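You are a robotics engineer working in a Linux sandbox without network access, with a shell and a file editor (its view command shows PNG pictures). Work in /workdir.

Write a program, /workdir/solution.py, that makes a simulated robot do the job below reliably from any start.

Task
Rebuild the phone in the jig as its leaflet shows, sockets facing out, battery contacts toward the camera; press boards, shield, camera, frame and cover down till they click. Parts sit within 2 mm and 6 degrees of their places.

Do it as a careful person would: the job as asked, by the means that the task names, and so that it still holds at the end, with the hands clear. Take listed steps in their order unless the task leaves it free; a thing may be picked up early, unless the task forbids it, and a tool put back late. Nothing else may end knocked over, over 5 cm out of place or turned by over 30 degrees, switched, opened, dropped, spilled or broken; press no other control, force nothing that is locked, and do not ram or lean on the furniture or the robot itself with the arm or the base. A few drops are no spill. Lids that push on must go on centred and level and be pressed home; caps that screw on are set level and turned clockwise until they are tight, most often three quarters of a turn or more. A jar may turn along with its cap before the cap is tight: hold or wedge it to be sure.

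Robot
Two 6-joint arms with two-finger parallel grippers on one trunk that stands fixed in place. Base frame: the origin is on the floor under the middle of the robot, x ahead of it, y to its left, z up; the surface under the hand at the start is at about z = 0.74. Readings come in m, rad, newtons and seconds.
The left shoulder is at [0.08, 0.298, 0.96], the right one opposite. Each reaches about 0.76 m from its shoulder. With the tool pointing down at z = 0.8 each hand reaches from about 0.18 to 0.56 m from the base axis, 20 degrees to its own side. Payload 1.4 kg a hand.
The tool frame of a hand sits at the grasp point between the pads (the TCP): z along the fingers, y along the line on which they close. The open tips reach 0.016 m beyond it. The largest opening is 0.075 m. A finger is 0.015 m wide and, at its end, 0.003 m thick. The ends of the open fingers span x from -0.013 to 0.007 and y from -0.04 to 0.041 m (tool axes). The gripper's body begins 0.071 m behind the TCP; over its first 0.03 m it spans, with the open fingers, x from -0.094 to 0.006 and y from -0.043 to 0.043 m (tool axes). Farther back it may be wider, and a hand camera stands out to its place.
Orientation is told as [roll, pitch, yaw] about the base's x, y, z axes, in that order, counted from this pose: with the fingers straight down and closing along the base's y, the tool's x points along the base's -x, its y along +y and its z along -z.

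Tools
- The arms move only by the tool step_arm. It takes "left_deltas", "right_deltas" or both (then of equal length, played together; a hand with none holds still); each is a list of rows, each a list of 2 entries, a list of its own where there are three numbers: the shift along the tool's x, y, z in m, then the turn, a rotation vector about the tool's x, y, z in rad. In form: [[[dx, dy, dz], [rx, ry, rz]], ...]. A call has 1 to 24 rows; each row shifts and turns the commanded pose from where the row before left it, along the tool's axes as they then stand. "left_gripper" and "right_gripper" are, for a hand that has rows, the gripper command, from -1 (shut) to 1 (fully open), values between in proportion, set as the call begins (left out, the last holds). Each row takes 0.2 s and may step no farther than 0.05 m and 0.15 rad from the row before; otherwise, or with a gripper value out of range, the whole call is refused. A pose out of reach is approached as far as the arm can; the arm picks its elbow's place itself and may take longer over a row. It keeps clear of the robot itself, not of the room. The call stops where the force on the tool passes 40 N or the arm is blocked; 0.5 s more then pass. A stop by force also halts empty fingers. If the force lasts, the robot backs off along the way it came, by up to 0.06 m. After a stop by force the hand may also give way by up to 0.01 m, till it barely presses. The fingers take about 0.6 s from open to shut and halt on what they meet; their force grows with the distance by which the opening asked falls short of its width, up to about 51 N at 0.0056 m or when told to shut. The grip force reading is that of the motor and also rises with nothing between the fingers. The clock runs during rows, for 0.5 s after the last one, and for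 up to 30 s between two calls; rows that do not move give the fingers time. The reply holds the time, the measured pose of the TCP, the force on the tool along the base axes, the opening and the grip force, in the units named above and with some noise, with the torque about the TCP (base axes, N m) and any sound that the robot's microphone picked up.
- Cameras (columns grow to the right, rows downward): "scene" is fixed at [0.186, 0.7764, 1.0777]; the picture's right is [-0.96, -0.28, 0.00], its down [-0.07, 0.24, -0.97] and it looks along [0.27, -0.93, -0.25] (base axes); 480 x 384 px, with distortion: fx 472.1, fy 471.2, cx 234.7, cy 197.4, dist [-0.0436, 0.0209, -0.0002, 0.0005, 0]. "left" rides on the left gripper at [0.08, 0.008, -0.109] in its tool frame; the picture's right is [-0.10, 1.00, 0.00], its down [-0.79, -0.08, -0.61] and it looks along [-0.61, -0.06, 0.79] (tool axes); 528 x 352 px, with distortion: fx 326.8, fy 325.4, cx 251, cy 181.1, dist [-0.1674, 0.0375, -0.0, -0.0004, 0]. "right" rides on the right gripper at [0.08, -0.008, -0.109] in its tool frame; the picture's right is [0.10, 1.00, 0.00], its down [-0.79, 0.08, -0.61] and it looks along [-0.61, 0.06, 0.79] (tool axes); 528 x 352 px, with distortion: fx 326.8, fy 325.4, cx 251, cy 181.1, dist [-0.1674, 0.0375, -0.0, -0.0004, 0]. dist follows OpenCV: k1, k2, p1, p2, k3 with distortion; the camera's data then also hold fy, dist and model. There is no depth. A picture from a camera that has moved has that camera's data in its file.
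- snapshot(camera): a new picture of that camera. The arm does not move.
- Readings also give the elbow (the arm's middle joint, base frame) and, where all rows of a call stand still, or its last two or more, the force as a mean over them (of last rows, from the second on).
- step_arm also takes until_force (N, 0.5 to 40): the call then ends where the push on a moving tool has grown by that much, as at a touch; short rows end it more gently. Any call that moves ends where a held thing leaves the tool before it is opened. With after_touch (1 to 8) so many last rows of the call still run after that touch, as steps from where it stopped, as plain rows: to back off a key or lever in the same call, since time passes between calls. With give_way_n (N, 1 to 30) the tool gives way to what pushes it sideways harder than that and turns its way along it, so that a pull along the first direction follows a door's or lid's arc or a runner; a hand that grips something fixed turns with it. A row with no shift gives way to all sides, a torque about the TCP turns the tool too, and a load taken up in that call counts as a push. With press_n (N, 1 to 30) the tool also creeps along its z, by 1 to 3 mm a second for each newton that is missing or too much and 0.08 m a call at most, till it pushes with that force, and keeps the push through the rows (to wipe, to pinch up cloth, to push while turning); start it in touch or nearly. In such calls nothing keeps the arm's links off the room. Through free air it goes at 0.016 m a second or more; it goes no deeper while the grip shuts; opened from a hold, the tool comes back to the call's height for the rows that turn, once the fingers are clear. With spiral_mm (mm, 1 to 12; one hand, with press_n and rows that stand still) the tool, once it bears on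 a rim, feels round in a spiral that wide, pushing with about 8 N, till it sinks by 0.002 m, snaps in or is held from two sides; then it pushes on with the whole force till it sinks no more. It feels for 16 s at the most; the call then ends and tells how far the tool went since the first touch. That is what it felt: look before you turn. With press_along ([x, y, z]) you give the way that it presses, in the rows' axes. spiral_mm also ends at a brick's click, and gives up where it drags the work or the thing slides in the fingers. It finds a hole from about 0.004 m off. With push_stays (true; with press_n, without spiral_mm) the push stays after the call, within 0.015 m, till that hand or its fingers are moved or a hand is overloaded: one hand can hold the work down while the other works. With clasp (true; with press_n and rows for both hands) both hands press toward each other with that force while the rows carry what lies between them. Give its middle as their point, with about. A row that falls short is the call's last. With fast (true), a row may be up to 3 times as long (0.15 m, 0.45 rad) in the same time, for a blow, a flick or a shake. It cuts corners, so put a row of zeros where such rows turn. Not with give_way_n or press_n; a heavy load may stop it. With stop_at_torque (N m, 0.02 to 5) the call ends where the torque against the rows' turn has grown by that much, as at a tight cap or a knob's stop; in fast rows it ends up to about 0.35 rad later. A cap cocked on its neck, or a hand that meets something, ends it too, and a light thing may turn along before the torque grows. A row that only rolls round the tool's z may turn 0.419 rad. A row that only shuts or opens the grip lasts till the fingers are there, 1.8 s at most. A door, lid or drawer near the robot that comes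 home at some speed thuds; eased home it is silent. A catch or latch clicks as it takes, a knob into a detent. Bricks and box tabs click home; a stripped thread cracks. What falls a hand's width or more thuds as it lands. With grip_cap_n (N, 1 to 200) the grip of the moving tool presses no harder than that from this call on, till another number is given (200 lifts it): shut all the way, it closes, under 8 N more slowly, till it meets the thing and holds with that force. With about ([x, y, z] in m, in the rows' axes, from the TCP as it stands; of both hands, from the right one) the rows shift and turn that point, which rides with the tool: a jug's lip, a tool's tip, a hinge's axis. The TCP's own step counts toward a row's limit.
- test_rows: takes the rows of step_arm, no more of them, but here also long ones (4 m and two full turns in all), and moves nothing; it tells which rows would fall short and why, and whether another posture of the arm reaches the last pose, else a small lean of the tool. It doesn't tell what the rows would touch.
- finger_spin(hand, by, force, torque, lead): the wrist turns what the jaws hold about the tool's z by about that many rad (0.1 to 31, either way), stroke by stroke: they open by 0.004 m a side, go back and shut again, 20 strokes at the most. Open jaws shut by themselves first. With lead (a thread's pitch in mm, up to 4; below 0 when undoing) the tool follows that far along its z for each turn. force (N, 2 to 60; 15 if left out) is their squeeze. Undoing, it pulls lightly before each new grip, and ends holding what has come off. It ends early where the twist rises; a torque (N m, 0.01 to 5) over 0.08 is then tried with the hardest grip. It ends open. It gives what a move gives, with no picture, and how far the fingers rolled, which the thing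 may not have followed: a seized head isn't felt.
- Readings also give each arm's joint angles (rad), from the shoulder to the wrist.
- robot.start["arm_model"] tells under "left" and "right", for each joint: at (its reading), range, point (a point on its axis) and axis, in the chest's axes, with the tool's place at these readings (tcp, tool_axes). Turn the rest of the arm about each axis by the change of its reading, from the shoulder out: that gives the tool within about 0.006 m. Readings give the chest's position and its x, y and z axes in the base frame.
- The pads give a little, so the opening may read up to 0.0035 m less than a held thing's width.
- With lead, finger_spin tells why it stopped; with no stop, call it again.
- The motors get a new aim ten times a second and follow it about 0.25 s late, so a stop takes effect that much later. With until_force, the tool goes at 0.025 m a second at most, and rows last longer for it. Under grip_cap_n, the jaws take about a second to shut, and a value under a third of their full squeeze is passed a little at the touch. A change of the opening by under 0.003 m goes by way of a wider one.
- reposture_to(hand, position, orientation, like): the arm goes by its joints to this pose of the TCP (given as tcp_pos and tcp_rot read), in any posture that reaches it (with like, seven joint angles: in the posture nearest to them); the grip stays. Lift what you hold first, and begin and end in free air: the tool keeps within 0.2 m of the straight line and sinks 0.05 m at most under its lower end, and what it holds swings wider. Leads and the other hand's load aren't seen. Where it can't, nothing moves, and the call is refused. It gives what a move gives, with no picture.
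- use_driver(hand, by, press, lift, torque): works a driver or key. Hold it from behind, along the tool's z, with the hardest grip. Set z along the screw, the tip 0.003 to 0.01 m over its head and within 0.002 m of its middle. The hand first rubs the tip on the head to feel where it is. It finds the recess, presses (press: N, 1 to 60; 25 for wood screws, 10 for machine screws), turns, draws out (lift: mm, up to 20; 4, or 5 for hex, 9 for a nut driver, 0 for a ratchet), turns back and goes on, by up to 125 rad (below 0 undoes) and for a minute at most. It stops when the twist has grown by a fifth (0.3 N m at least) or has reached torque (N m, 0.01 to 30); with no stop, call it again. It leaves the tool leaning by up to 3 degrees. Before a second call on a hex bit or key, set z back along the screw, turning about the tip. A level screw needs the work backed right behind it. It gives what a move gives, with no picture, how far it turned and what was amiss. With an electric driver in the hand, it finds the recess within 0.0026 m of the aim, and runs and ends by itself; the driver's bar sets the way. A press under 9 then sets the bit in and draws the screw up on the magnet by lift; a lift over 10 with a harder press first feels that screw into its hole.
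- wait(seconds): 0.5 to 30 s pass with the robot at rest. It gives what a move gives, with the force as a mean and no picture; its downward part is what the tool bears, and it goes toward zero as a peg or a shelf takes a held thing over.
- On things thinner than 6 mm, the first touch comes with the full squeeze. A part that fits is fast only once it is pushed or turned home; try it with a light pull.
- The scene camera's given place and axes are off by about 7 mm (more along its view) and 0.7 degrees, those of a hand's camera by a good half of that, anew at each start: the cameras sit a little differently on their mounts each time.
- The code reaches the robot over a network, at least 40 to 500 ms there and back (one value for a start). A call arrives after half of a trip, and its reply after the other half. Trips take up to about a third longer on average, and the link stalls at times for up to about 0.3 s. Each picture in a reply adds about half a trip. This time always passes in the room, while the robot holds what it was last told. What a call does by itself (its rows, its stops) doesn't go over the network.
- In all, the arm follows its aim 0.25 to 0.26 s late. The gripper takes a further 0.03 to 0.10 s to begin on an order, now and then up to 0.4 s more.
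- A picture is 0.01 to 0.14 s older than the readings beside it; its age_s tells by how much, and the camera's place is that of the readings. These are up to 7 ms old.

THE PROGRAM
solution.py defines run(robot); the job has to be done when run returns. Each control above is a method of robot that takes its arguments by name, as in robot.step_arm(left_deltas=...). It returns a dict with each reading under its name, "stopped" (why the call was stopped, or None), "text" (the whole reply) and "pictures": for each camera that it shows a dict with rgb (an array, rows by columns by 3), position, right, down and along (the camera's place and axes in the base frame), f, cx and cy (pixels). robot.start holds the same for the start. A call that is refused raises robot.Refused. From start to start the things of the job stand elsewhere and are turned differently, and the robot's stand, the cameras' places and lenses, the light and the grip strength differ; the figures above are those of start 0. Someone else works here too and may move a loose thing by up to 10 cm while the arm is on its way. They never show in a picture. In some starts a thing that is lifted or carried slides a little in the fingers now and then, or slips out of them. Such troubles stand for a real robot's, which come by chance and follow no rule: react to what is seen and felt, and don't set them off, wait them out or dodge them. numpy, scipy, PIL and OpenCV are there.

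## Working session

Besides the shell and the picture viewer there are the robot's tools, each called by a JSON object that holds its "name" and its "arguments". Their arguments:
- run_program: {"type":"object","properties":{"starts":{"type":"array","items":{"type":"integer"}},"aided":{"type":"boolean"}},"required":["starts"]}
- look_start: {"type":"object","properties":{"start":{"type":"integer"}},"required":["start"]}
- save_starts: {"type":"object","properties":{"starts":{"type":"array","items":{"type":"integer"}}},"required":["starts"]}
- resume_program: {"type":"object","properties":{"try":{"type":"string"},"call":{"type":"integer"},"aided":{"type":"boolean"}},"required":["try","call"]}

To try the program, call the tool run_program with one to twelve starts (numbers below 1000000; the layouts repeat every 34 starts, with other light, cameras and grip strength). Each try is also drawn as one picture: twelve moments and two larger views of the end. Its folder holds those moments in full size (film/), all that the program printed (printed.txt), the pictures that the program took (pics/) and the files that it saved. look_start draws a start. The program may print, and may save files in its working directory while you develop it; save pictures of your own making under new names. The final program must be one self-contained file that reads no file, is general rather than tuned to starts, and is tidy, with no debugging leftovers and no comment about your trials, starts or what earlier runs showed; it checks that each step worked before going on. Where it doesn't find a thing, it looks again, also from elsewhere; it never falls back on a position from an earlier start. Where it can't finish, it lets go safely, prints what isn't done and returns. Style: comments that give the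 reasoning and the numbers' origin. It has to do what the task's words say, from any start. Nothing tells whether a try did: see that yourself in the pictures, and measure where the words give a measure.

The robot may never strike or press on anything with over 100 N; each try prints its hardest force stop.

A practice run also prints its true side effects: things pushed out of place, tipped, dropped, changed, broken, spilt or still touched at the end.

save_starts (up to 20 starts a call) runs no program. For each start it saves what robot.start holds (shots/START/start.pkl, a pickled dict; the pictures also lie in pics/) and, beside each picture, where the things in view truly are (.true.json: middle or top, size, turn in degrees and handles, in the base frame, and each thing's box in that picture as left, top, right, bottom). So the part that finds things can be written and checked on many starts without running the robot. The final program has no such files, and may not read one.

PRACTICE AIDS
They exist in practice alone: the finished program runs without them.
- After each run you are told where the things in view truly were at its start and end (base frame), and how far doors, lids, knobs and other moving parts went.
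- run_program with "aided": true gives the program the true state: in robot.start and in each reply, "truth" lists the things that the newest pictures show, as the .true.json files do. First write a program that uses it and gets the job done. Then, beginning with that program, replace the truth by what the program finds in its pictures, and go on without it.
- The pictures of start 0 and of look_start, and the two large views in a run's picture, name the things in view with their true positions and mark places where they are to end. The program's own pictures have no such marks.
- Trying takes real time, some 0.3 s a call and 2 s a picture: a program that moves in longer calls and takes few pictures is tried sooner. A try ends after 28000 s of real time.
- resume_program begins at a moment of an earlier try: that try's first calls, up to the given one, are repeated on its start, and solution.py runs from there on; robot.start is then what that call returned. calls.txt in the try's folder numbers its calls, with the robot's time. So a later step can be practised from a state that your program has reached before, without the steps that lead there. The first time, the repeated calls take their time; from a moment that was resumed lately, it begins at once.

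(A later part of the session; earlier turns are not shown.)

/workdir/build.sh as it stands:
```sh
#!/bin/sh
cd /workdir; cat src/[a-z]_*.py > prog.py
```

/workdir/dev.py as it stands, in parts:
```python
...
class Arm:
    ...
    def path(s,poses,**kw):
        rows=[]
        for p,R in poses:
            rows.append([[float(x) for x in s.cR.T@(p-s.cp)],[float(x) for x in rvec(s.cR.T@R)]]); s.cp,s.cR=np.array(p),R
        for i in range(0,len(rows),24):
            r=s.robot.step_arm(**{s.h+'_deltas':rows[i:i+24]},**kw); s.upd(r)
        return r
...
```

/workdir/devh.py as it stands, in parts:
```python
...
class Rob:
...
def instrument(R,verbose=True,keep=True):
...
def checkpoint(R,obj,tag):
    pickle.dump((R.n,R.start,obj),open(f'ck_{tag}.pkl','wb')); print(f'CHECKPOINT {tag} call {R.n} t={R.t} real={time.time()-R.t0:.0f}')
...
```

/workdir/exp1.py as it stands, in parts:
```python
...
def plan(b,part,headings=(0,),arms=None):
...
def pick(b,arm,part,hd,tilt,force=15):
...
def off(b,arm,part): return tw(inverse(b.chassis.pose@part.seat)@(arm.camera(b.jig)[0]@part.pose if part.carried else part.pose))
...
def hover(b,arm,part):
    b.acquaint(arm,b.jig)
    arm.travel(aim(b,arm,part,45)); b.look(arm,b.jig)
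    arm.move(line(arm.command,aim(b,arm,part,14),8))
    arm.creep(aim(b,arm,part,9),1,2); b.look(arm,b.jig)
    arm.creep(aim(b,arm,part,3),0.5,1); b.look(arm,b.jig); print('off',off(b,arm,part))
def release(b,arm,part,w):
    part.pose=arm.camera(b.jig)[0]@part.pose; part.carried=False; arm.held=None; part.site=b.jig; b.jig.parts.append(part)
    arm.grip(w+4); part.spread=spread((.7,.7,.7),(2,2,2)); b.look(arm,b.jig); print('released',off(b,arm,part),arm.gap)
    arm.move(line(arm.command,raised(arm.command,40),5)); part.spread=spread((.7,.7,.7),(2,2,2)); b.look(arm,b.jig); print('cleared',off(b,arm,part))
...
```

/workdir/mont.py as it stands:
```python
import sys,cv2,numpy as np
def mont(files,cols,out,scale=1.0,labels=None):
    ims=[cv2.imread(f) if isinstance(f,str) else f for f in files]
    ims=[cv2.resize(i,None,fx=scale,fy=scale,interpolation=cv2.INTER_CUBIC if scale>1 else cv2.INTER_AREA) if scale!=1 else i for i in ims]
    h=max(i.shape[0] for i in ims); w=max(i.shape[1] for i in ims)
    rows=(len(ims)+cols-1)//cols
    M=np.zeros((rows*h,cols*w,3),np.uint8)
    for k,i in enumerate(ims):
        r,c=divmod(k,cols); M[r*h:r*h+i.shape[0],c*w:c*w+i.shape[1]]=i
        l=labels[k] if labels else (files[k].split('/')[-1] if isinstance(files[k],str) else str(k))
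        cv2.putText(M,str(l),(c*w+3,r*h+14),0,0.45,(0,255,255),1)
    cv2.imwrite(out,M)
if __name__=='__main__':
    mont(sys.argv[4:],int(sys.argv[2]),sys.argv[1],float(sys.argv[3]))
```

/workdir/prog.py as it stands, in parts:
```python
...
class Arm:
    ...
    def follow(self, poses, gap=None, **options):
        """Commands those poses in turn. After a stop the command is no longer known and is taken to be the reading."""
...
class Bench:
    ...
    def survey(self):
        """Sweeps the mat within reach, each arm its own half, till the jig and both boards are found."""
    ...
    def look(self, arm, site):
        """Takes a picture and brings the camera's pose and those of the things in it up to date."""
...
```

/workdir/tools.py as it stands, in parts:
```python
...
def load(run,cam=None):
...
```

View /workdir/start0/pics/000_scene.png

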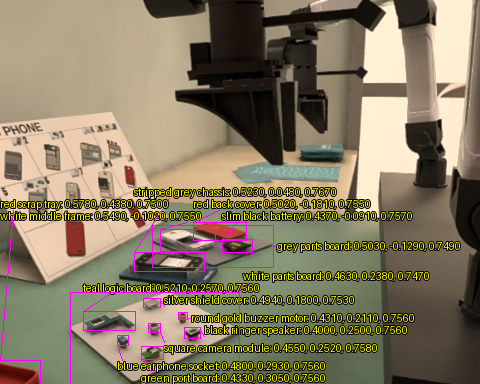

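```bash
cd /workdir; ls runs; ls runs/013_start0 runs/013_start0/pics; cat runs/013_start0/printed.txt; ls v | head -100; cat shots/0/pics/000_scene.true.json | head -80
```

```text
002_start1
004_start0
005_start0
006_start0
007_start28
007_start30
008_start0
008_start5
009_start0
009_start5
010_start0
011_start0
012_start0
012_start5
013_start0
runs/013_start0:
calls.txt
ck_a.pkl
film
film.png
pics
printed.txt
solution.py
z

runs/013_start0/pics:
000_left.json
000_left.png
000_right.json
000_right.png
000_scene.json
000_scene.png
003_left.json
003_left.png
006_left.json
006_left.png
010_left.json
010_left.png
022_left.json
022_left.png
024_left.json
024_left.png
027_left.json
027_left.png
029_left.json
029_left.png
035_left.json
035_left.png
042_left.json
042_left.png
045_left.json
045_left.png
047_left.json
047_left.png
050_left.json
050_left.png
 sight[3] left jig True (array([538.8 ,  36.85, 764.  ]), np.float64(-89.6))
 sight[3] left white board True (array([460.75, 229.47, 740.  ]), np.float64(-119.9))
 sight[3] left grey board True (array([ 506.77, -136.81,  740.  ]), np.float64(-118.7))
left 0 30
 look[5] l white q0.76 d [ 2.4 -0.4 -4.3  0.3  0.2  0.1] sd [5.5 4.9 3.9] whi0.80 log0.71 shi0.80 fin0.78
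  creep[8] True (1.1 0.2 4.3) (-0.1 0.4 1.4) F [-0.5 -0.2  0.4]
 look[9] l white q0.71 d [ 0.6  0.2  1.1 -0.  -0.  -0. ] sd [0.9 0.9 0.9] whi0.69 log0.64 shi0.82 buz0.76 ear0.88 cam0.72 fin0.81
  creep[12] True (-1.0 0.5 0.1) (-1.0 -0.2 0.4) (0.1 0.0 0.8) F [ 0.  -0.6  2.1]
  creep[18] True (0.5 -0.2 2.8) (1.7 -0.1 1.9) (0.7 0.1 0.7) (0.8 0.2 0.6) (0.7 -0.3 0.6) (0.8 -0.1 0.5) F [0.6 0.6 2. ]
 look[19] l white q0.67 d [ 0.1  0.2 -0.  -0.  -0.   0. ] sd [0.4 0.4 0.4] whi0.64 log0.59 shi0.79 buz0.72 ear0.74 cam0.72 fin0.77
hand vs plan [-0.52  0.79  0.42  0.4   0.07 -0.13]
gap 15.2 12.9 moved [0.2 0.4 0.2]
 look[21] l white q0.71 d [ 0.1 -0.2 -0.  -0.  -0.  -0.1] sd [0.3 0.3 0.3] whi0.64 shi0.79 buz0.78 ear0.72 cam0.74 fin0.77 log0.55
closed [-0.34 -0.06  0.03 -0.42  0.37  0.42]
 look[23] l white q0.70 d [ 0.1  0.9 -0.6 -0.1  0.   0. ] sd [0.5 0.5 0.5] whi0.64 shi0.77 buz0.72 ear0.93 cam0.74 fin0.78 log0.78
lifted [-0.33 -0.19  0.01 -0.34  0.49  0.48] 15.2 [0.05 0.29 0.17 0.2  0.18 0.19]
 look[25] l jig q0.73 d [ 2.7  3.7 -5.3  1.3  0.4 -0. ] sd [4.  3.5 2.9] jig0.74 cha0.73 fin0.64 log0.75
  creep[29] True (2.6 0.1 10.0) (0.9 -0.6 4.4) (-0.2 0.1 1.1) F [-2.3  0.4  0.8]
 look[30] l jig q0.66 d [ 1.1  1.3  0.5  0.2 -0.   0.1] sd [0.9 0.9 0.9] jig0.86 cha0.61 fin0.67 log0.62
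  creep[35] True (-0.6 1.1 1.6) (-1.8 1.2 -1.8) (-0.0 -0.7 -0.5) (-0.0 -0.6 -0.8) (0.2 -0.2 -0.7) F [ 0.4  0.  -0.1]
 look[36] l jig q0.63 d [ 0.1 -0.3 -0.4  0.   0.1 -0.1] sd [0.4 0.3 0.3] jig0.83 cha0.57 fin0.66 log0.53
off [ 0.63  0.12  2.01 -0.44  0.03  0.38]
CHECKPOINT a call 36 t=53.9 real=66
   [37] stopped='stopped in row 3 (left hand): it sank and bears again, or is held from two sides; the commanded pose is now the measured one' ['the left tool went since the first touch: [0.0, 0.0006, -0.0008]', 'heard: snap', 'stopped in row 3 (left hand): it sank and bears again, or is held from two sides; the commanded pose is now the measured one']
[-0.03  1.14  0.53 -0.32  0.23  0.49] [ 0.1 -0.5  0. ] 15.2
t: 57.4
left_tcp_pos: [0.543, 0.023, 0.7963]
left_tcp_rot: [-0.04, -0.595, 0.028]
left_force: [0.1, -0.5, 0.0]
left_mean force: [-2.9, 1.77, 5.53]
left_moment: [0.02, 0.01, -0.01]
left_finger_gap: 0.0152
left_finger_force: 12.9
left_joint angles: [0.569, 0.941, 0.0, 1.25, 0.419, 1.857, 0.506]
left_elbow: [0.2569, 0.1742, 1.1161]
right_tcp_pos: [0.2288, -0.3994, 0.9299]
right_tcp_rot: [-0.002, 0.016, -0.008]
right_force: [0.1, 0.0, -0.6]
right_mean force: [1.3, -0.24, 0.21]
right_moment: [0.02, 0.02, 0.02]
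right_finger_gap: 0.075
right_finger_force: 0.0
right_joint angles: [-0.433, -0.108, 0.0, 2.131, 1.133, 1.58, -0.424]
right_elbow: [0.0521, -0.2958, 1.222]
left joints allow a turn about the tool's z of: [2.618, -1.571]
the left tool went since the first touch: [0.0, 0.0006, -0.0008]
chest position: [0.0001, -0.0, 0.96]
chest axes: [[1.0, 0.0, 0.0], [0.0, 1.0, 0.0], [0.0, 0.0, 1.0]]
heard: snap
stopped in row 3 (left hand): it sank and bears again, or is held from two sides; the commanded pose is now the measured one
 look[38] l jig q0.61 d [-0.7 -0.4 -0.3 -0.1  0.  -0.1] sd [0.3 0.3 0.3] jig0.83 cha0.55 fin0.62 log0.47
off [ 0.14  0.31  0.32 -0.29  0.17  0.45]
 look[40] l jig q0.60 d [-0.3 -0.  -0.1  0.   0.1 -0. ] sd [0.3 0.3 0.3] jig0.84 cha0.57 log0.52 fin0.64
released [0.3  0.15 0.23 0.11 0.4  1.14] 20.1
 look[42] l jig q0.65 d [ 0.3  0.4 -0.8  0.2  0.   0. ] sd [0.4 0.4 0.4] jig0.76 cha0.62 log0.66 fin0.69
cleared [ 0.15  0.18  0.25 -0.43  0.69  0.74]
a.png
b.png
{"time_s": 0.0, "things": [{"name": "blue earphone socket", "centre": [0.48, 0.293, 0.756], "size": [0.009, 0.014, 0.005], "yaw": -121.0, "tilt": 0, "foot_top_z": [0.754, 0.759], "box": [117, 335, 128, 345]}, {"name": "round gold buzzer motor", "centre": [0.431, 0.211, 0.756], "size": [0.011, 0.011, 0.005], "yaw": -121.0, "tilt": 0, "foot_top_z": [0.754, 0.759], "box": [178, 312, 187, 319]}, {"name": "black ringer speaker", "centre": [0.4, 0.25, 0.756], "size": [0.017, 0.012, 0.005], "yaw": -121.0, "tilt": 0, "foot_top_z": [0.754, 0.759], "box": [184, 327, 200, 338]}, {"name": "slim black battery", "centre": [0.437, -0.091, 0.757], "size": [0.04, 0.046, 0.006], "yaw": -30.0, "tilt": 0, "foot_top_z": [0.754, 0.76], "box": [222, 239, 252, 252]}, {"name": "teal logic board", "centre": [0.521, 0.257, 0.756], "size":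 [0.049, 0.054, 0.004], "yaw": -121.0, "tilt": 0, "foot_top_z": [0.754, 0.758], "box": [83, 311, 135, 330]}, {"name": "silver shield cover", "centre": [0.494, 0.18, 0.753], "size": [0.02, 0.016, 0.003], "yaw": -121.0, "tilt": 0, "foot_top_z": [0.752, 0.755], "box": [143, 298, 160, 307]}, {"name": "square camera module", "centre": [0.455, 0.252, 0.758], "size": [0.012, 0.012, 0.008], "yaw": -121.0, "tilt": 0, "foot_top_z": [0.754, 0.762], "box": [148, 323, 160, 332]}, {"name": "green port board", "centre": [0.433, 0.305, 0.756], "size": [0.024, 0.012, 0.005], "yaw": -121.0, "tilt": 0, "foot_top_z": [0.754, 0.759], "box": [141, 346, 163, 359]}, {"name": "white middle frame", "centre": [0.549, -0.102, 0.755], "size": [0.059, 0.119, 0.008], "yaw": -120.0, "tilt": 0, "foot_top_z": [0.751, 0.759], "box": [160, 229, 215, 251]}, {"name": "red back cover", "centre": [0.502, -0.181, 0.755], "size": [0.059, 0.119, 0.005], "yaw": -120.0, "tilt": 0, "foot_top_z": [0.752, 0.757], "box": [193, 222, 246, 240]}, {"name": "white parts board", "centre": [0.463, 0.238, 0.747], "size": [0.17, 0.17, 0.014], "yaw": -121.0, "tilt": 0, "foot_top_z": [0.74, 0.754], "box": [70, 292, 239, 385]}, {"name": "cracked display", "centre": [0.453, 0.453, 0.756], "size": [0.034, 0.042, 0.004], "yaw": -90.0, "tilt": 0, "foot_top_z": [0.754, 0.758]}, {"name": "black spares board", "centre": [0.453, 0.453, 0.747], "size": [0.08, 0.08, 0.014], "yaw": -90.0, "tilt": 0, "foot_top_z": [0.74, 0.754]}, {"name": "grey parts board", "centre": [0.503, -0.129, 0.749], "size": [0.17, 0.2, 0.018], "yaw": -120.0, "tilt": 0, "foot_top_z": [0.74, 0.758], "box": [152, 225, 273, 267]}, {"name": "stripped grey chassis", "centre": [0.523, 0.048, 0.767], "size": [0.055, 0.115, 0.006], "yaw": -90.0, "tilt": 0, "foot_top_z": [0.764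, 0.77], "box": [134, 252, 204, 271]}, {"name": "red scrap tray", "centre": [0.578, 0.438, 0.75], "size": [0.11, 0.09, 0.02], "yaw": -90.0, "tilt": 0, "foot_top_z": [0.74, 0.76], "box": [-14, 360, 40, 396]}]}
```

```bash
cd /workdir; cat > exp3.py <<'EOF'
from exp1 import *
import traceback
NAMES={'logic board':'teal logic board','shield':'silver shield cover','camera':'square camera module','buzzer':'round gold buzzer motor','earphone socket':'blue earphone socket','speaker':'black ringer speaker','port board':'green port board','frame':'white middle frame','battery':'slim black battery','cover':'red back cover'}
def tr(R,part):
    t=R.truth.get(NAMES[part.name]); c=R.truth.get('stripped grey chassis')
    if t and c: print('   TRUTH',part.name,t['centre'],t['yaw'],t['tilt'],t['foot_top_z'],'chassis',c['centre'],c['yaw'])
def one(R,b,i):
    part=b.parts[i]; print('=====',part.name,R.n,R.t)
    arm,hd,tilt=plan(b,part,(0,-90,90) if part.name=='battery' else (0,)); print(arm.side,hd,tilt)
    pick(b,arm,part,hd,tilt); hover(b,arm,part); tr(R,part)
    checkpoint(R,b,f'{i}h')
    down=arm.command[:3,:3].T@[0,0,-1]
    arm.follow([arm.command]*3,press_n=10 if part.press else 4,spiral_mm=3,press_along=down.tolist()); print(off(b,arm,part),arm.force,arm.reply[arm.side+'_mean force'],arm.gap)
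    b.look(arm,b.jig); print('off',off(b,arm,part)); tr(R,part)
    release(b,arm,part,part.widths[(hd//90)%2]); tr(R,part)
    checkpoint(R,b,f'{i}e')
def run(robot):
    R=Rob(robot); instrument(R); b=Bench(R); b.survey()
    try:
        for i in range(7): one(R,b,i)
    except Exception: traceback.print_exc(file=sys.stdout)
EOF
cat > solution.py <<'EOF'
import sys; sys.path.insert(0,'/workdir')
from exp3 import run
EOF
./build.sh; python3 -c "import exp3"
```

```text
(no output)
```

{"name": "run_program", "arguments": {"starts": [0], "aided": true}}

```text
start 0: the program ran to its end; ended at 546 s after 363 calls; force stops 0; side effects: none; picture: runs/014_start0/film.png
truly, at the start (base frame, m): blue earphone socket middle [0.48, 0.293, 0.756], turned -121.0 degrees; round gold buzzer motor middle [0.431, 0.211, 0.756], turned -121.0 degrees; black ringer speaker middle [0.4, 0.25, 0.756], turned -121.0 degrees; slim black battery middle [0.437, -0.091, 0.757], turned -30.0 degrees; teal logic board middle [0.521, 0.257, 0.756], turned -121.0 degrees; silver shield cover middle [0.494, 0.18, 0.753], turned -121.0 degrees; square camera module middle [0.455, 0.252, 0.758], turned -121.0 degrees; green port board middle [0.433, 0.305, 0.756], turned -121.0 degrees; white middle frame middle [0.549, -0.102, 0.755], turned -120.0 degrees; red back cover middle [0.502, -0.181, 0.755], turned -120.0 degrees; white parts board middle [0.463, 0.238, 0.747], turned -121.0 degrees; cracked display middle [0.453, 0.453, 0.756], turned -90.0 degrees; black spares board middle [0.453, 0.453, 0.747], turned -90.0 degrees; grey parts board middle [0.503, -0.129, 0.749], turned -120.0 degrees; stripped grey chassis middle [0.523, 0.048, 0.767],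 turned -90.0 degrees; red scrap tray middle [0.578, 0.438, 0.75], turned -90.0 degrees
truly, at the end (base frame, m): blue earphone socket middle [0.574, 0.062, 0.772], turned -88.0 degrees; round gold buzzer motor middle [0.573, 0.025, 0.772], turned -89.0 degrees; black ringer speaker middle [0.474, 0.035, 0.77], turned -90.0 degrees; slim black battery middle [0.437, -0.091, 0.757], turned -30.0 degrees; teal logic board middle [0.532, 0.044, 0.772], turned -74.0 degrees; silver shield cover middle [0.544, 0.058, 0.774], turned -76.0 degrees; square camera module middle [0.573, 0.046, 0.773], turned -90.0 degrees; green port board middle [0.475, 0.059, 0.77], turned -91.0 degrees; white middle frame middle [0.549, -0.102, 0.755], turned -120.0 degrees; red back cover middle [0.502, -0.181, 0.755], turned -120.0 degrees; stripped grey chassis middle [0.523, 0.048, 0.767], turned -90.0 degrees; grey parts board middle [0.503, -0.129, 0.749], turned -120.0 degrees; white parts board middle [0.463, 0.238, 0.747], turned -121.0 degrees; phone rebuild leaflet middle [0.782, -0.071, 0.873], turned -96.0 degrees; red scrap tray middle [0.578, 0.438, 0.75], turned -90.0 degrees
.1) (0.6 -0.2 -0.1) F [1.7 0.1 0.2]
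 look[333] l white q0.69 d [-0.   0.8 -0.4  0.   0.1  0.1] sd [0.3 0.3 0.3] whi0.68 spe0.78 fin0.70
hand vs plan [-0.87  0.29 -0.6   0.04  0.01  0.08]
gap 16.400000000000002 9.6 moved [-1.2  0.3 -0.9]
 look[335] l white q0.69 d [ 0.1  0.8  0.1 -0.1 -0.   0.1] sd [0.3 0.3 0.3] whi0.69 fin0.78 spe0.54
closed [-0.84  0.94  0.74 -0.04 -0.24 -0.31]
 look[337] l white q0.77 d [ 0.3  0.8  0.2 -0.1 -0.   0.1] sd [0.4 0.4 0.4] whi0.77 fin0.76 spe0.56
lifted [-0.85  1.01  0.71 -0.5  -0.32 -0.36] 16.400000000000002 [0.17 0.52 0.26 0.7  0.99 1.54]
 look[339] l jig q0.53 d [ 0.1 -0.1  0.3  0.  -0.2 -0.1] sd [0.5 0.5 0.5] jig0.62 cha0.53 log0.27 shi0.54 buz0.28 ear0.59 cam0.58 por0.53 fin0.69 spe0.27
  creep[345] True (1.0 -0.9 8.0) (-0.3 -0.2 3.3) (-1.5 1.6 -2.7) (-1.7 1.1 -2.2) (0.5 -0.1 -0.1) F [-3.   2.3  0.4]
 look[346] l jig q0.58 d [ 0.5  0.4  0.2 -0.   0.   0. ] sd [0.4 0.4 0.4] jig0.65 cha0.54 log0.49 shi0.50 buz0.32 ear0.21 cam0.49 por0.47 fin0.72 spe0.22
  creep[356] True (0.5 0.3 3.3) (3.1 -1.7 4.9) (-0.3 -0.8 0.5) (-0.8 0.5 -0.6) (-0.8 0.4 -0.5) (1.2 0.2 0.2) (0.6 -0.4 0.2) (-0.8 1.4 -0.8) (-0.8 1.1 -0.8) (0.1 -0.2 -0.5) F [-2.8  2.   0.2]
 look[357] l jig q0.58 d [ 0.1 -0.8  0.4 -0.  -0.1  0. ] sd [0.3 0.3 0.3] jig0.64 cha0.56 log0.51 shi0.61 buz0.20 por0.45 fin0.69 spe0.22
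off [ 0.93 -0.05  2.84 -0.14  0.23 -0.11]
   TRUTH speaker [0.475, 0.033, 0.773] -90.0 1 [0.77, 0.775] chassis [0.523, 0.048, 0.767] -90.0
CHECKPOINT 6h call 357 t=511.6 real=679
   [358] stopped=None ['the left tool went since the first touch: [0.0006, 0.0, -0.0003]']
[ 2.4   2.2   2.06  1.98  0.22 -0.16] [-5.1  3.   5.4] [-2.33, 1.44, 6.23] 16.400000000000002
 look[359] l jig q0.56 d [-0.   0.6  0.3  0.2 -0.1  0.1] sd [0.4 0.4 0.4] jig0.63 cha0.50 log0.50 shi0.60 buz0.43 por0.42 fin0.69 spe0.22
off [ 0.95  1.96  2.19  2.08  0.42 -0.33]
   TRUTH speaker [0.477, 0.033, 0.772] -90.0 3 [0.769, 0.775] chassis [0.523, 0.048, 0.767] -90.0
 look[361] l jig q0.56 d [-0.5 -0.6 -1.2 -0.   0.1 -0. ] sd [0.3 0.3 0.3] jig0.62 cha0.57 log0.52 shi0.51 buz0.49 cam0.49 por0.39 spe0.43 fin0.69
released [-0.18  1.13  1.25  6.2   0.7  -1.11] 20.1
 look[363] l jig q0.59 d [ 0.7  1.2 -0.4  0.   0.1  0.1] sd [0.3 0.3 0.4] jig0.64 cha0.56 log0.46 shi0.62 buz0.36 cam0.45 por0.46 spe0.73 fin0.71
cleared [-0.35  0.52 -0.45  2.5  -0.3  -0.18]
   TRUTH speaker [0.474, 0.035, 0.77] -90.0 0 [0.767, 0.772] chassis [0.523, 0.048, 0.767] -90.0
CHECKPOINT 6e call 363 t=545.1 real=750
```

```bash
cd /workdir; cut -c1-260 runs/014_start0/printed.txt | grep -v "^ look\|^  creep" 
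```

```text
 sight[3] left jig True (array([539.38,  37.04, 764.  ]), np.float64(-89.5))
 sight[3] left white board True (array([460.53, 229.9 , 740.  ]), np.float64(-119.9))
 sight[3] left grey board True (array([ 507.29, -136.5 ,  740.  ]), np.float64(-118.6))
===== logic board 3 4.5
left 0 30
hand vs plan [-0.45 -0.26  0.36  0.31 -0.06  0.06]
gap 15.2 13.3 moved [ 0.5 -0.3  0.1]
closed [-0.46  0.01 -0.04 -0.2   0.22 -0.16]
lifted [-0.43  0.07 -0.18 -0.04  0.4   0.06] 15.2 [0.05 0.3  0.18 0.21 0.19 0.2 ]
   [36] stopped=None ['heard: snap']
off [ 0.11 -0.13  0.5  -0.02 -0.04  0.34]
   TRUTH logic board [0.532, 0.048, 0.771] -90.0 0 [0.769, 0.773] chassis [0.523, 0.048, 0.767] -90.0
CHECKPOINT 0h call 46 t=62.0 real=80
   [47] stopped=None ['the left tool went since the first touch: [0.0007, -0.0001, -0.0004]']
[-0.31  1.47 -4.16  2.44 -0.28  0.17] [-6.2  3.   8.8] [-3.21, 1.41, 9.19] 15.2
off [ 0.22 -0.19  0.1   0.6  -0.01  0.59]
   TRUTH logic board [0.532, 0.048, 0.77] -90.0 0 [0.768, 0.773] chassis [0.523, 0.048, 0.767] -90.0
   [49] stopped=None ["left hand out of reach, approached as far as the arm can: row 1 (row 1: the arm can't take that pose from this posture; short by 0.0 m and 0.052 rad)"]
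released [ 0.2  -0.48  0.27  0.75 -0.1   0.47] 20.1
cleared [ 0.2  -0.26  0.07  0.83  0.3   0.89]
   TRUTH logic board [0.532, 0.048, 0.77] -90.0 0 [0.768, 0.772] chassis [0.523, 0.048, 0.767] -90.0
CHECKPOINT 0e call 52 t=87.7 real=118
===== shield 52 87.7
left 0 30
hand vs plan [-0.21 -0.35  1.   -0.04 -0.04 -0.13]
gap 19.8 14.5 moved [-0.5  1.  -0.3]
closed [ 0.33  1.44  0.48 -2.32  1.87 -1.59]
lifted [-0.07  1.81  0.73 -0.38  1.9  -2.28] 19.8 [0.16 0.52 0.27 0.71 0.92 1.18]
off [ 0.56 -0.37  1.78  0.07 -0.07 -0.08]
   TRUTH shield [0.546, 0.059, 0.773] -89.0 1 [0.771, 0.774] chassis [0.523, 0.048, 0.767] -90.0
CHECKPOINT 1h call 94 t=133.9 real=175
   [95] stopped='stopped in row 3 (left hand): it sank and bears again, or is held from two sides; the commanded pose is now the measured one' ['the left tool went since the first touch: [0.0006, 0.0001, 0.0]', 'stopped in row 3 (left hand): it sank and bears 
[ 0.69  1.63  0.99  0.31 -0.14  0.08] [1.2 0.  1.7] [-4.16, 2.17, 5.72] 19.8
off [ 0.82  0.53  0.96  0.42 -0.14 -0.15]
   TRUTH shield [0.547, 0.058, 0.772] -88.0 1 [0.77, 0.774] chassis [0.523, 0.048, 0.767] -90.0
   [97] stopped=None ['heard: snap']
released [ 0.25  0.03  0.31  0.31 -0.29  1.15] 23.900000000000002
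cleared [ 0.19 -0.03  0.31  0.28 -0.01  1.31]
   TRUTH shield [0.546, 0.059, 0.771] -88.0 0 [0.77, 0.773] chassis [0.523, 0.048, 0.767] -90.0
CHECKPOINT 1e call 100 t=141.6 real=187
===== buzzer 100 141.6
left 0 30
hand vs plan [-0.57 -0.05 -0.12 -0.19 -0.   -0.  ]
gap 9.9 9.2 moved [ 1.2 -0.3  0.2]
closed [-0.4  -1.   -0.06 -0.74 -0.5  -0.03]
lifted [-0.51 -0.92  0.05  0.21 -0.22 -0.03] 9.9 [0.19 0.52 0.28 1.15 1.57 1.99]
off [ 1.7   1.02  2.   -0.22  0.   -0.09]
   TRUTH buzzer [0.57, 0.029, 0.772] -90.0 0 [0.769, 0.774] chassis [0.523, 0.048, 0.767] -90.0
CHECKPOINT 2h call 145 t=191.9 real=245
   [146] stopped=None ['the left tool went since the first touch: [0.0017, -0.001, -0.0023]']
[ 6.7   7.01 -1.79  3.08 -1.08  0.4 ] [ 1.4 -1.1  7.4] [-0.87, 0.55, 6.0] 10.200000000000001
off [ 5.39  7.67  1.66  1.24 -1.41  0.38]
   TRUTH buzzer [0.577, 0.026, 0.772] -90.0 2 [0.769, 0.774] chassis [0.523, 0.048, 0.767] -90.0
   [148] stopped=None ["left hand out of reach, approached as far as the arm can: row 1 (row 1: the arm can't take that pose from this posture; short by 0.0 m and 0.07 rad)"]
released [ 5.39  7.59  1.65 -0.73 -0.66  0.13] 15.2
cleared [ 0.78  5.08  1.44 -1.21 -0.73  0.49]
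   TRUTH buzzer [0.573, 0.03, 0.772] -99.0 1 [0.769, 0.774] chassis [0.523, 0.048, 0.767] -90.0
CHECKPOINT 2e call 151 t=217.6 real=290
===== earphone socket 151 217.6
left 0 30
hand vs plan [-0.26 -0.22 -0.06  0.13  0.02 -0.04]
gap 8.1 17.9 moved [-0.3  0.5 -0.5]
closed [-0.14  0.57  0.51 -0.09 -0.24 -0.39]
lifted [-0.15  0.55  0.51 -0.57 -0.07 -0.56] 8.1 [0.28 0.54 0.27 1.03 1.54 1.8 ]
off [ 1.68 -0.13  1.96  0.14 -0.13  0.04]
   TRUTH earphone socket [0.569, 0.064, 0.772] -90.0 1 [0.769, 0.774] chassis [0.523, 0.048, 0.767] -90.0
CHECKPOINT 3h call 195 t=266.5 real=345
   [196] stopped=None ['the left tool went since the first touch: [0.0001, -0.0003, -0.0001]']
[ 4.4   4.18  0.11  6.05 -1.8   0.93] [-3.6  2.1  7.7] [0.55, -0.04, 5.8] 8.1
off [ 4.39  5.83  2.23  6.25 -1.77  1.11]
   TRUTH earphone socket [0.575, 0.061, 0.772] -89.0 7 [0.769, 0.776] chassis [0.523, 0.048, 0.767] -90.0
released [ 4.61  5.96  2.33  5.67 -1.68  1.18] 13.0
   [200] stopped=None ['heard: pop']
cleared [ 4.42  6.16  2.27  4.7  -1.5   1.13]
   TRUTH earphone socket [0.575, 0.062, 0.772] -88.0 1 [0.769, 0.774] chassis [0.523, 0.048, 0.767] -90.0
CHECKPOINT 3e call 201 t=291.9 real=386
===== camera 201 291.9
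left 0 30
hand vs plan [ 0.46 -0.25  0.31  0.17 -0.01 -0.04]
gap 10.9 21.4 moved [-1.5 -0.4 -1.3]
closed [0.33 1.55 1.67 1.89 1.01 0.  ]
lifted [0.48 1.58 1.59 2.04 0.89 0.09] 10.9 [0.19 0.51 0.27 1.1  1.3  1.63]
off [ 0.34 -0.58  2.98 -0.16  0.01  0.22]
   TRUTH camera [0.568, 0.048, 0.774] -90.0 2 [0.77, 0.778] chassis [0.523, 0.048, 0.767] -90.0
CHECKPOINT 4h call 241 t=338.9 real=441
   [242] stopped=None ['the left tool went since the first touch: [0.0001, -0.0002, -0.0016]']
[ 1.48  5.05  0.4  10.84 -4.48  0.1 ] [-2.8  1.6 10. ] [-0.51, -0.06, 8.84] 10.9
off [ 2.75  4.87  0.66 10.92 -4.79  0.14]
   TRUTH camera [0.573, 0.046, 0.772] -90.0 11 [0.767, 0.778] chassis [0.523, 0.048, 0.767] -90.0
released [ 3.42  5.47  2.    9.14 -3.4  -0.64] 15.8
   [246] stopped=None ['heard: snap']
cleared [ 3.31  5.51  1.97  8.17 -2.66 -0.79]
   TRUTH camera [0.572, 0.046, 0.773] -90.0 0 [0.769, 0.777] chassis [0.523, 0.048, 0.767] -90.0
CHECKPOINT 4e call 247 t=367.3 real=494
===== port board 247 367.3
left 0 30
   [248] stopped=None ['heard: pop, pop']
hand vs plan [-0.86  0.86  0.62  0.36  0.09  0.12]
gap 8.4 20.0 moved [-0.5 -0.5  0.1]
closed [-0.77  0.03 -0.28  0.87  0.26  0.36]
lifted [-0.82  0.07 -0.32  0.88  0.41  0.66] 8.4 [0.1  0.46 0.26 0.68 0.68 1.03]
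off [-0.21 -0.87  1.48 -0.05 -0.03  0.02]
   TRUTH port board [0.474, 0.059, 0.771] -91.0 2 [0.768, 0.774] chassis [0.523, 0.048, 0.767] -90.0
CHECKPOINT 5h call 304 t=438.7 real=590
   [305] stopped='stopped in row 3 (left hand): it sank and bears again, or is held from two sides; the commanded pose is now the measured one' ['the left tool went since the first touch: [0.0001, -0.0001, -0.0009]', 'heard: snap', 'stopped in row 3 (left hand
[ 0.88  0.14 -0.12  0.36 -0.27 -0.03] [ 0.  -0.2  1. ] [-1.32, 0.09, 4.64] 8.4
off [ 0.17  0.31  0.16  0.34 -0.3  -0.06]
   TRUTH port board [0.475, 0.059, 0.77] -91.0 1 [0.767, 0.772] chassis [0.523, 0.048, 0.767] -90.0
released [ 0.05  0.15  0.17  0.34 -0.31 -0.16] 12.4
cleared [ 0.2   0.17  0.01  0.93  0.5  -0.47]
   TRUTH port board [0.475, 0.059, 0.77] -91.0 0 [0.767, 0.772] chassis [0.523, 0.048, 0.767] -90.0
CHECKPOINT 5e call 310 t=452.4 real=619
===== speaker 310 452.4
left 0 30
hand vs plan [-0.87  0.29 -0.6   0.04  0.01  0.08]
gap 16.400000000000002 9.6 moved [-1.2  0.3 -0.9]
closed [-0.84  0.94  0.74 -0.04 -0.24 -0.31]
lifted [-0.85  1.01  0.71 -0.5  -0.32 -0.36] 16.400000000000002 [0.17 0.52 0.26 0.7  0.99 1.54]
off [ 0.93 -0.05  2.84 -0.14  0.23 -0.11]
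   TRUTH speaker [0.475, 0.033, 0.773] -90.0 1 [0.77, 0.775] chassis [0.523, 0.048, 0.767] -90.0
CHECKPOINT 6h call 357 t=511.6 real=679
   [358] stopped=None ['the left tool went since the first touch: [0.0006, 0.0, -0.0003]']
[ 2.4   2.2   2.06  1.98  0.22 -0.16] [-5.1  3.   5.4] [-2.33, 1.44, 6.23] 16.400000000000002
off [ 0.95  1.96  2.19  2.08  0.42 -0.33]
   TRUTH speaker [0.477, 0.033, 0.772] -90.0 3 [0.769, 0.775] chassis [0.523, 0.048, 0.767] -90.0
released [-0.18  1.13  1.25  6.2   0.7  -1.11] 20.1
cleared [-0.35  0.52 -0.45  2.5  -0.3  -0.18]
   TRUTH speaker [0.474, 0.035, 0.77] -90.0 0 [0.767, 0.772] chassis [0.523, 0.048, 0.767] -90.0
CHECKPOINT 6e call 363 t=545.1 real=750
```

View /workdir/runs/014_start0/film.png

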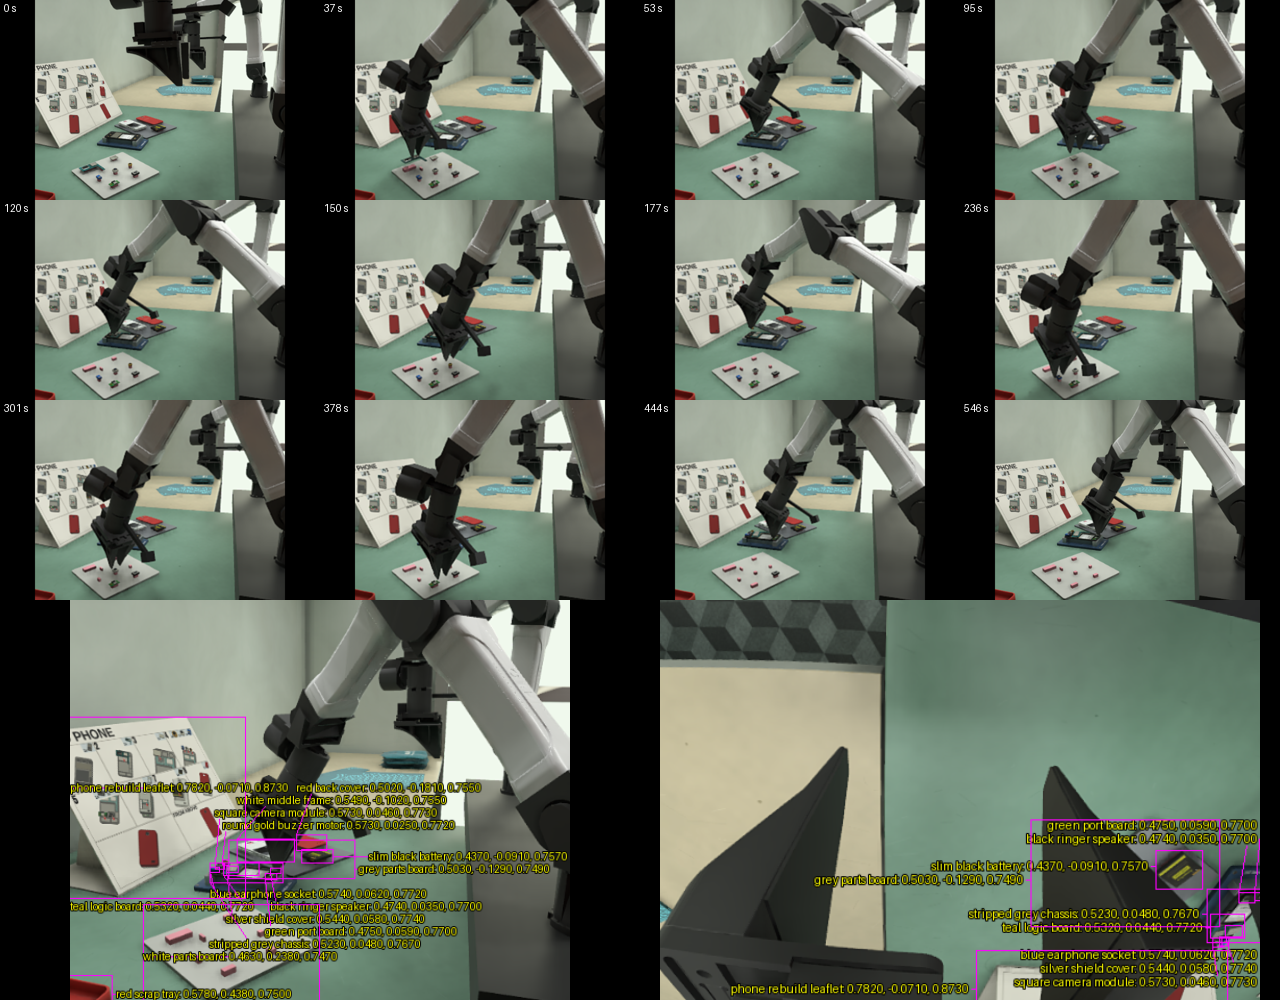

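```bash
cd /workdir; cat exp2.py; echo ------; cat u5.py | head -40; echo -----; head -30 runs/014_start0/calls.txt; python3 - <<'EOF'
import pickle,numpy as np
s=pickle.load(open('shots/0/start.pkl','rb'))
print(s.keys()); 
for k,v in s['arm_model']['left'].items(): print(k,v)
print(s['text'])
EOF
```

```text
from devh import *
def qof(arm,T=None):
    return arm.linkage.solve(arm.tool if T is None else T,arm.joints)[0]
def run(robot):
    R=Rob(robot); L=Arm(R,'left'); Rr=Arm(R,'right'); Rr.travel(pose([230,-400,930],tool_axes(0,0)))
    D=[]
    T=pose([540,40,830],tool_axes(0,20)); L.travel(T); L.move(line(L.command,T)); K=L.linkage; q0=K.solve(T)[0]; J=K.forward(q0)[1]
    def at(dq): return K.forward(q0+dq)[0]@inverse(K.forward(q0)[0])@T
    up=np.linalg.solve(J,[0,0,1,0,0,0]); print('up',up*1000)
    diag=np.array([.5,-2.2,1.5,1.0,1.0,1.0])*1e-3; print('diag',J@diag)
    prof={'v2.6':(up,[15,28,28]+list(np.linspace(25,0,11))),'v7':(up,[15,28,28,21,14,7,0]),'v28':(up,[28,28,28,0]),'v45':(up,[45,45,45,45,0]),
      'd2.6':(diag,[15,28,28]+list(np.linspace(25,0,11))),'d7':(diag,[15,28,28,21,14,7,0]),'d28':(diag,[28,28,28,0]),'d1':(diag,[15,28,28,22]+list(np.linspace(16,0,20)))}
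    for n,(d,zs) in prof.items():
        P=[];Q=[]
        for i in range(9):
            poses=[]; last=L.command
            for z in zs: poses+=line(last,at(d*z),49); last=poses[-1]
            L.move(poses); P.append(L.tool[:3,3]-T[:3,3]); Q.append(1000*(qof(L)-q0)); D.append((n,L.command,L.tool,L.reply))
        print(n,'mean',np.mean(P[1:],0),'sd',np.std(P[1:],0,ddof=1),'| q',np.mean(Q[1:],0).round(1),np.std(Q[1:],0,ddof=1).round(1),flush=True)
    # force reading against lag
    pickle.dump((R.start,D),open('d.pkl','wb'))
------
from devh import *
for s in (0,5):
    st,D=pickle.load(open(f'runs/012_start{s}/d.pkl','rb')); K=Linkage(st,'left')
    X=[];Y=[];Z=[]
    for n,c,t,r in D:
        qr=np.array(r['left_joint angles'])[K.used]; q=K.solve(t,qr)[0]; qc=K.solve(c,qr)[0]; J=K.forward(q)[1].copy(); J[:3]/=1000
        X.append(qc-q); Y.append(-J.T@np.r_[r['left_force'],r['left_moment']]); Z.append(q-qr)
    X=np.array(X);Y=np.array(Y); print('ik-vs-reading',np.mean(Z,0)*1000,np.std(Z,0)*1000)
    for j in range(6):
        a,b=np.polyfit(X[:,j],Y[:,j],1); print(j,'kp %.1f off %.2f resid %.3f  lag sd %.1f'%(a,b,np.std(Y[:,j]-a*X[:,j]-b),X[:,j].std()*1000))
    for i in list(range(0,18))+list(range(36,45)): print(D[i][0],(X[i]*1000).round(0),Y[i].round(2))
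-----
1 2.0 s step_arm
2 4.5 s step_arm
3 4.7 s snapshot
4 19.5 s step_arm
5 19.7 s snapshot
6 21.7 s step_arm
7 23.0 s step_arm
8 24.1 s step_arm
9 24.2 s snapshot
10 25.7 s step_arm
11 26.8 s step_arm
12 27.7 s step_arm
13 28.6 s step_arm
14 29.4 s step_arm
15 30.3 s step_arm
16 31.2 s step_arm
17 32.1 s step_arm
18 32.2 s snapshot
19 33.9 s step_arm
20 34.1 s snapshot
21 36.9 s step_arm
22 37.1 s snapshot
23 40.8 s step_arm
24 40.9 s snapshot
25 42.8 s step_arm
26 44.9 s step_arm
27 46.2 s step_arm
28 47.2 s step_arm
29 48.1 s step_arm
30 49.0 s step_arm
dict_keys(['stopped', 'text', 't', 'left_tcp_pos', 'left_tcp_rot', 'left_force', 'left_moment', 'left_finger_gap', 'left_finger_force', 'left_joint angles', 'left_elbow', 'right_tcp_pos', 'right_tcp_rot', 'right_force', 'right_moment', 'right_finger_gap', 'right_finger_force', 'right_joint angles', 'right_elbow', 'chest position', 'chest axes', 'pictures', 'arm_model'])
at [0.08186, -0.02513, 0.0, 1.71566, 1.44548, 1.55963, 0.07871]
range [[-2.58309, 3.01942], [-1.53589, 2.05949], [0.0, 0.0], [0.03491, 3.05433], [-1.53589, 1.53589], [0.03491, 3.10669], [-2.05949, 2.05949]]
point [[0.06, 0.3, -0.0409], [0.0799, 0.2983, 0.0], [0.0799, 0.2983, 0.0], [0.0733, 0.2989, 0.2639], [0.3229, 0.2784, 0.2942], [0.3627, 0.2752, 0.2204], [0.3235, 0.278, 0.1849]]
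axis [[0.0, 0.0, -1.0], [0.0818, 0.9967, 0.0], [0.0, 0.0, 0.0], [0.0818, 0.9967, 0.0], [0.0818, 0.9967, 0.0], [0.9966, -0.0818, 0.0056], [-0.0047, 0.0115, 0.9999]]
slides [False, False, False, False, False, False, False]
tcp [0.2801, 0.2766, 0.0537]
tool_axes [[-1.0, 0.0032, -0.0047], [0.0032, 0.9999, -0.0115], [0.0047, -0.0115, -0.9999]]
t: 0.0
left_tcp_pos: [0.28, 0.2768, 1.0136]
left_tcp_rot: [-0.012, -0.005, -0.004]
left_force: [0.1, -0.3, 0.6]
left_moment: [0.02, -0.03, 0.0]
left_finger_gap: 0.075
left_finger_force: 0.0
left_joint angles: [0.082, -0.024, 0.0, 1.716, 1.445, 1.56, 0.079]
left_elbow: [0.0728, 0.299, 1.2241]
right_tcp_pos: [0.3015, -0.3905, 0.9724]
right_tcp_rot: [-0.011, 0.016, -0.005]
right_force: [0.9, 0.1, -0.3]
right_moment: [0.04, -0.01, -0.01]
right_finger_gap: 0.075
right_finger_force: 0.0
right_joint angles: [-0.3, 0.115, 0.0, 1.737, 1.302, 1.585, -0.295]
right_elbow: [0.1082, -0.3149, 1.222]
chest position: [0.0001, -0.0, 0.96]
chest axes: [[1.0, 0.0, 0.0], [0.0, 1.0, 0.0], [0.0, 0.0, 1.0]]
```

```bash
cd /workdir; python3 mont.py v/a.png 3 0.45 $(for n in 145 147 149 151 195 197 199 201 241 243 245 247; do echo runs/014_start0/z/$n.jpg; done)
```

```text
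(no output)
```

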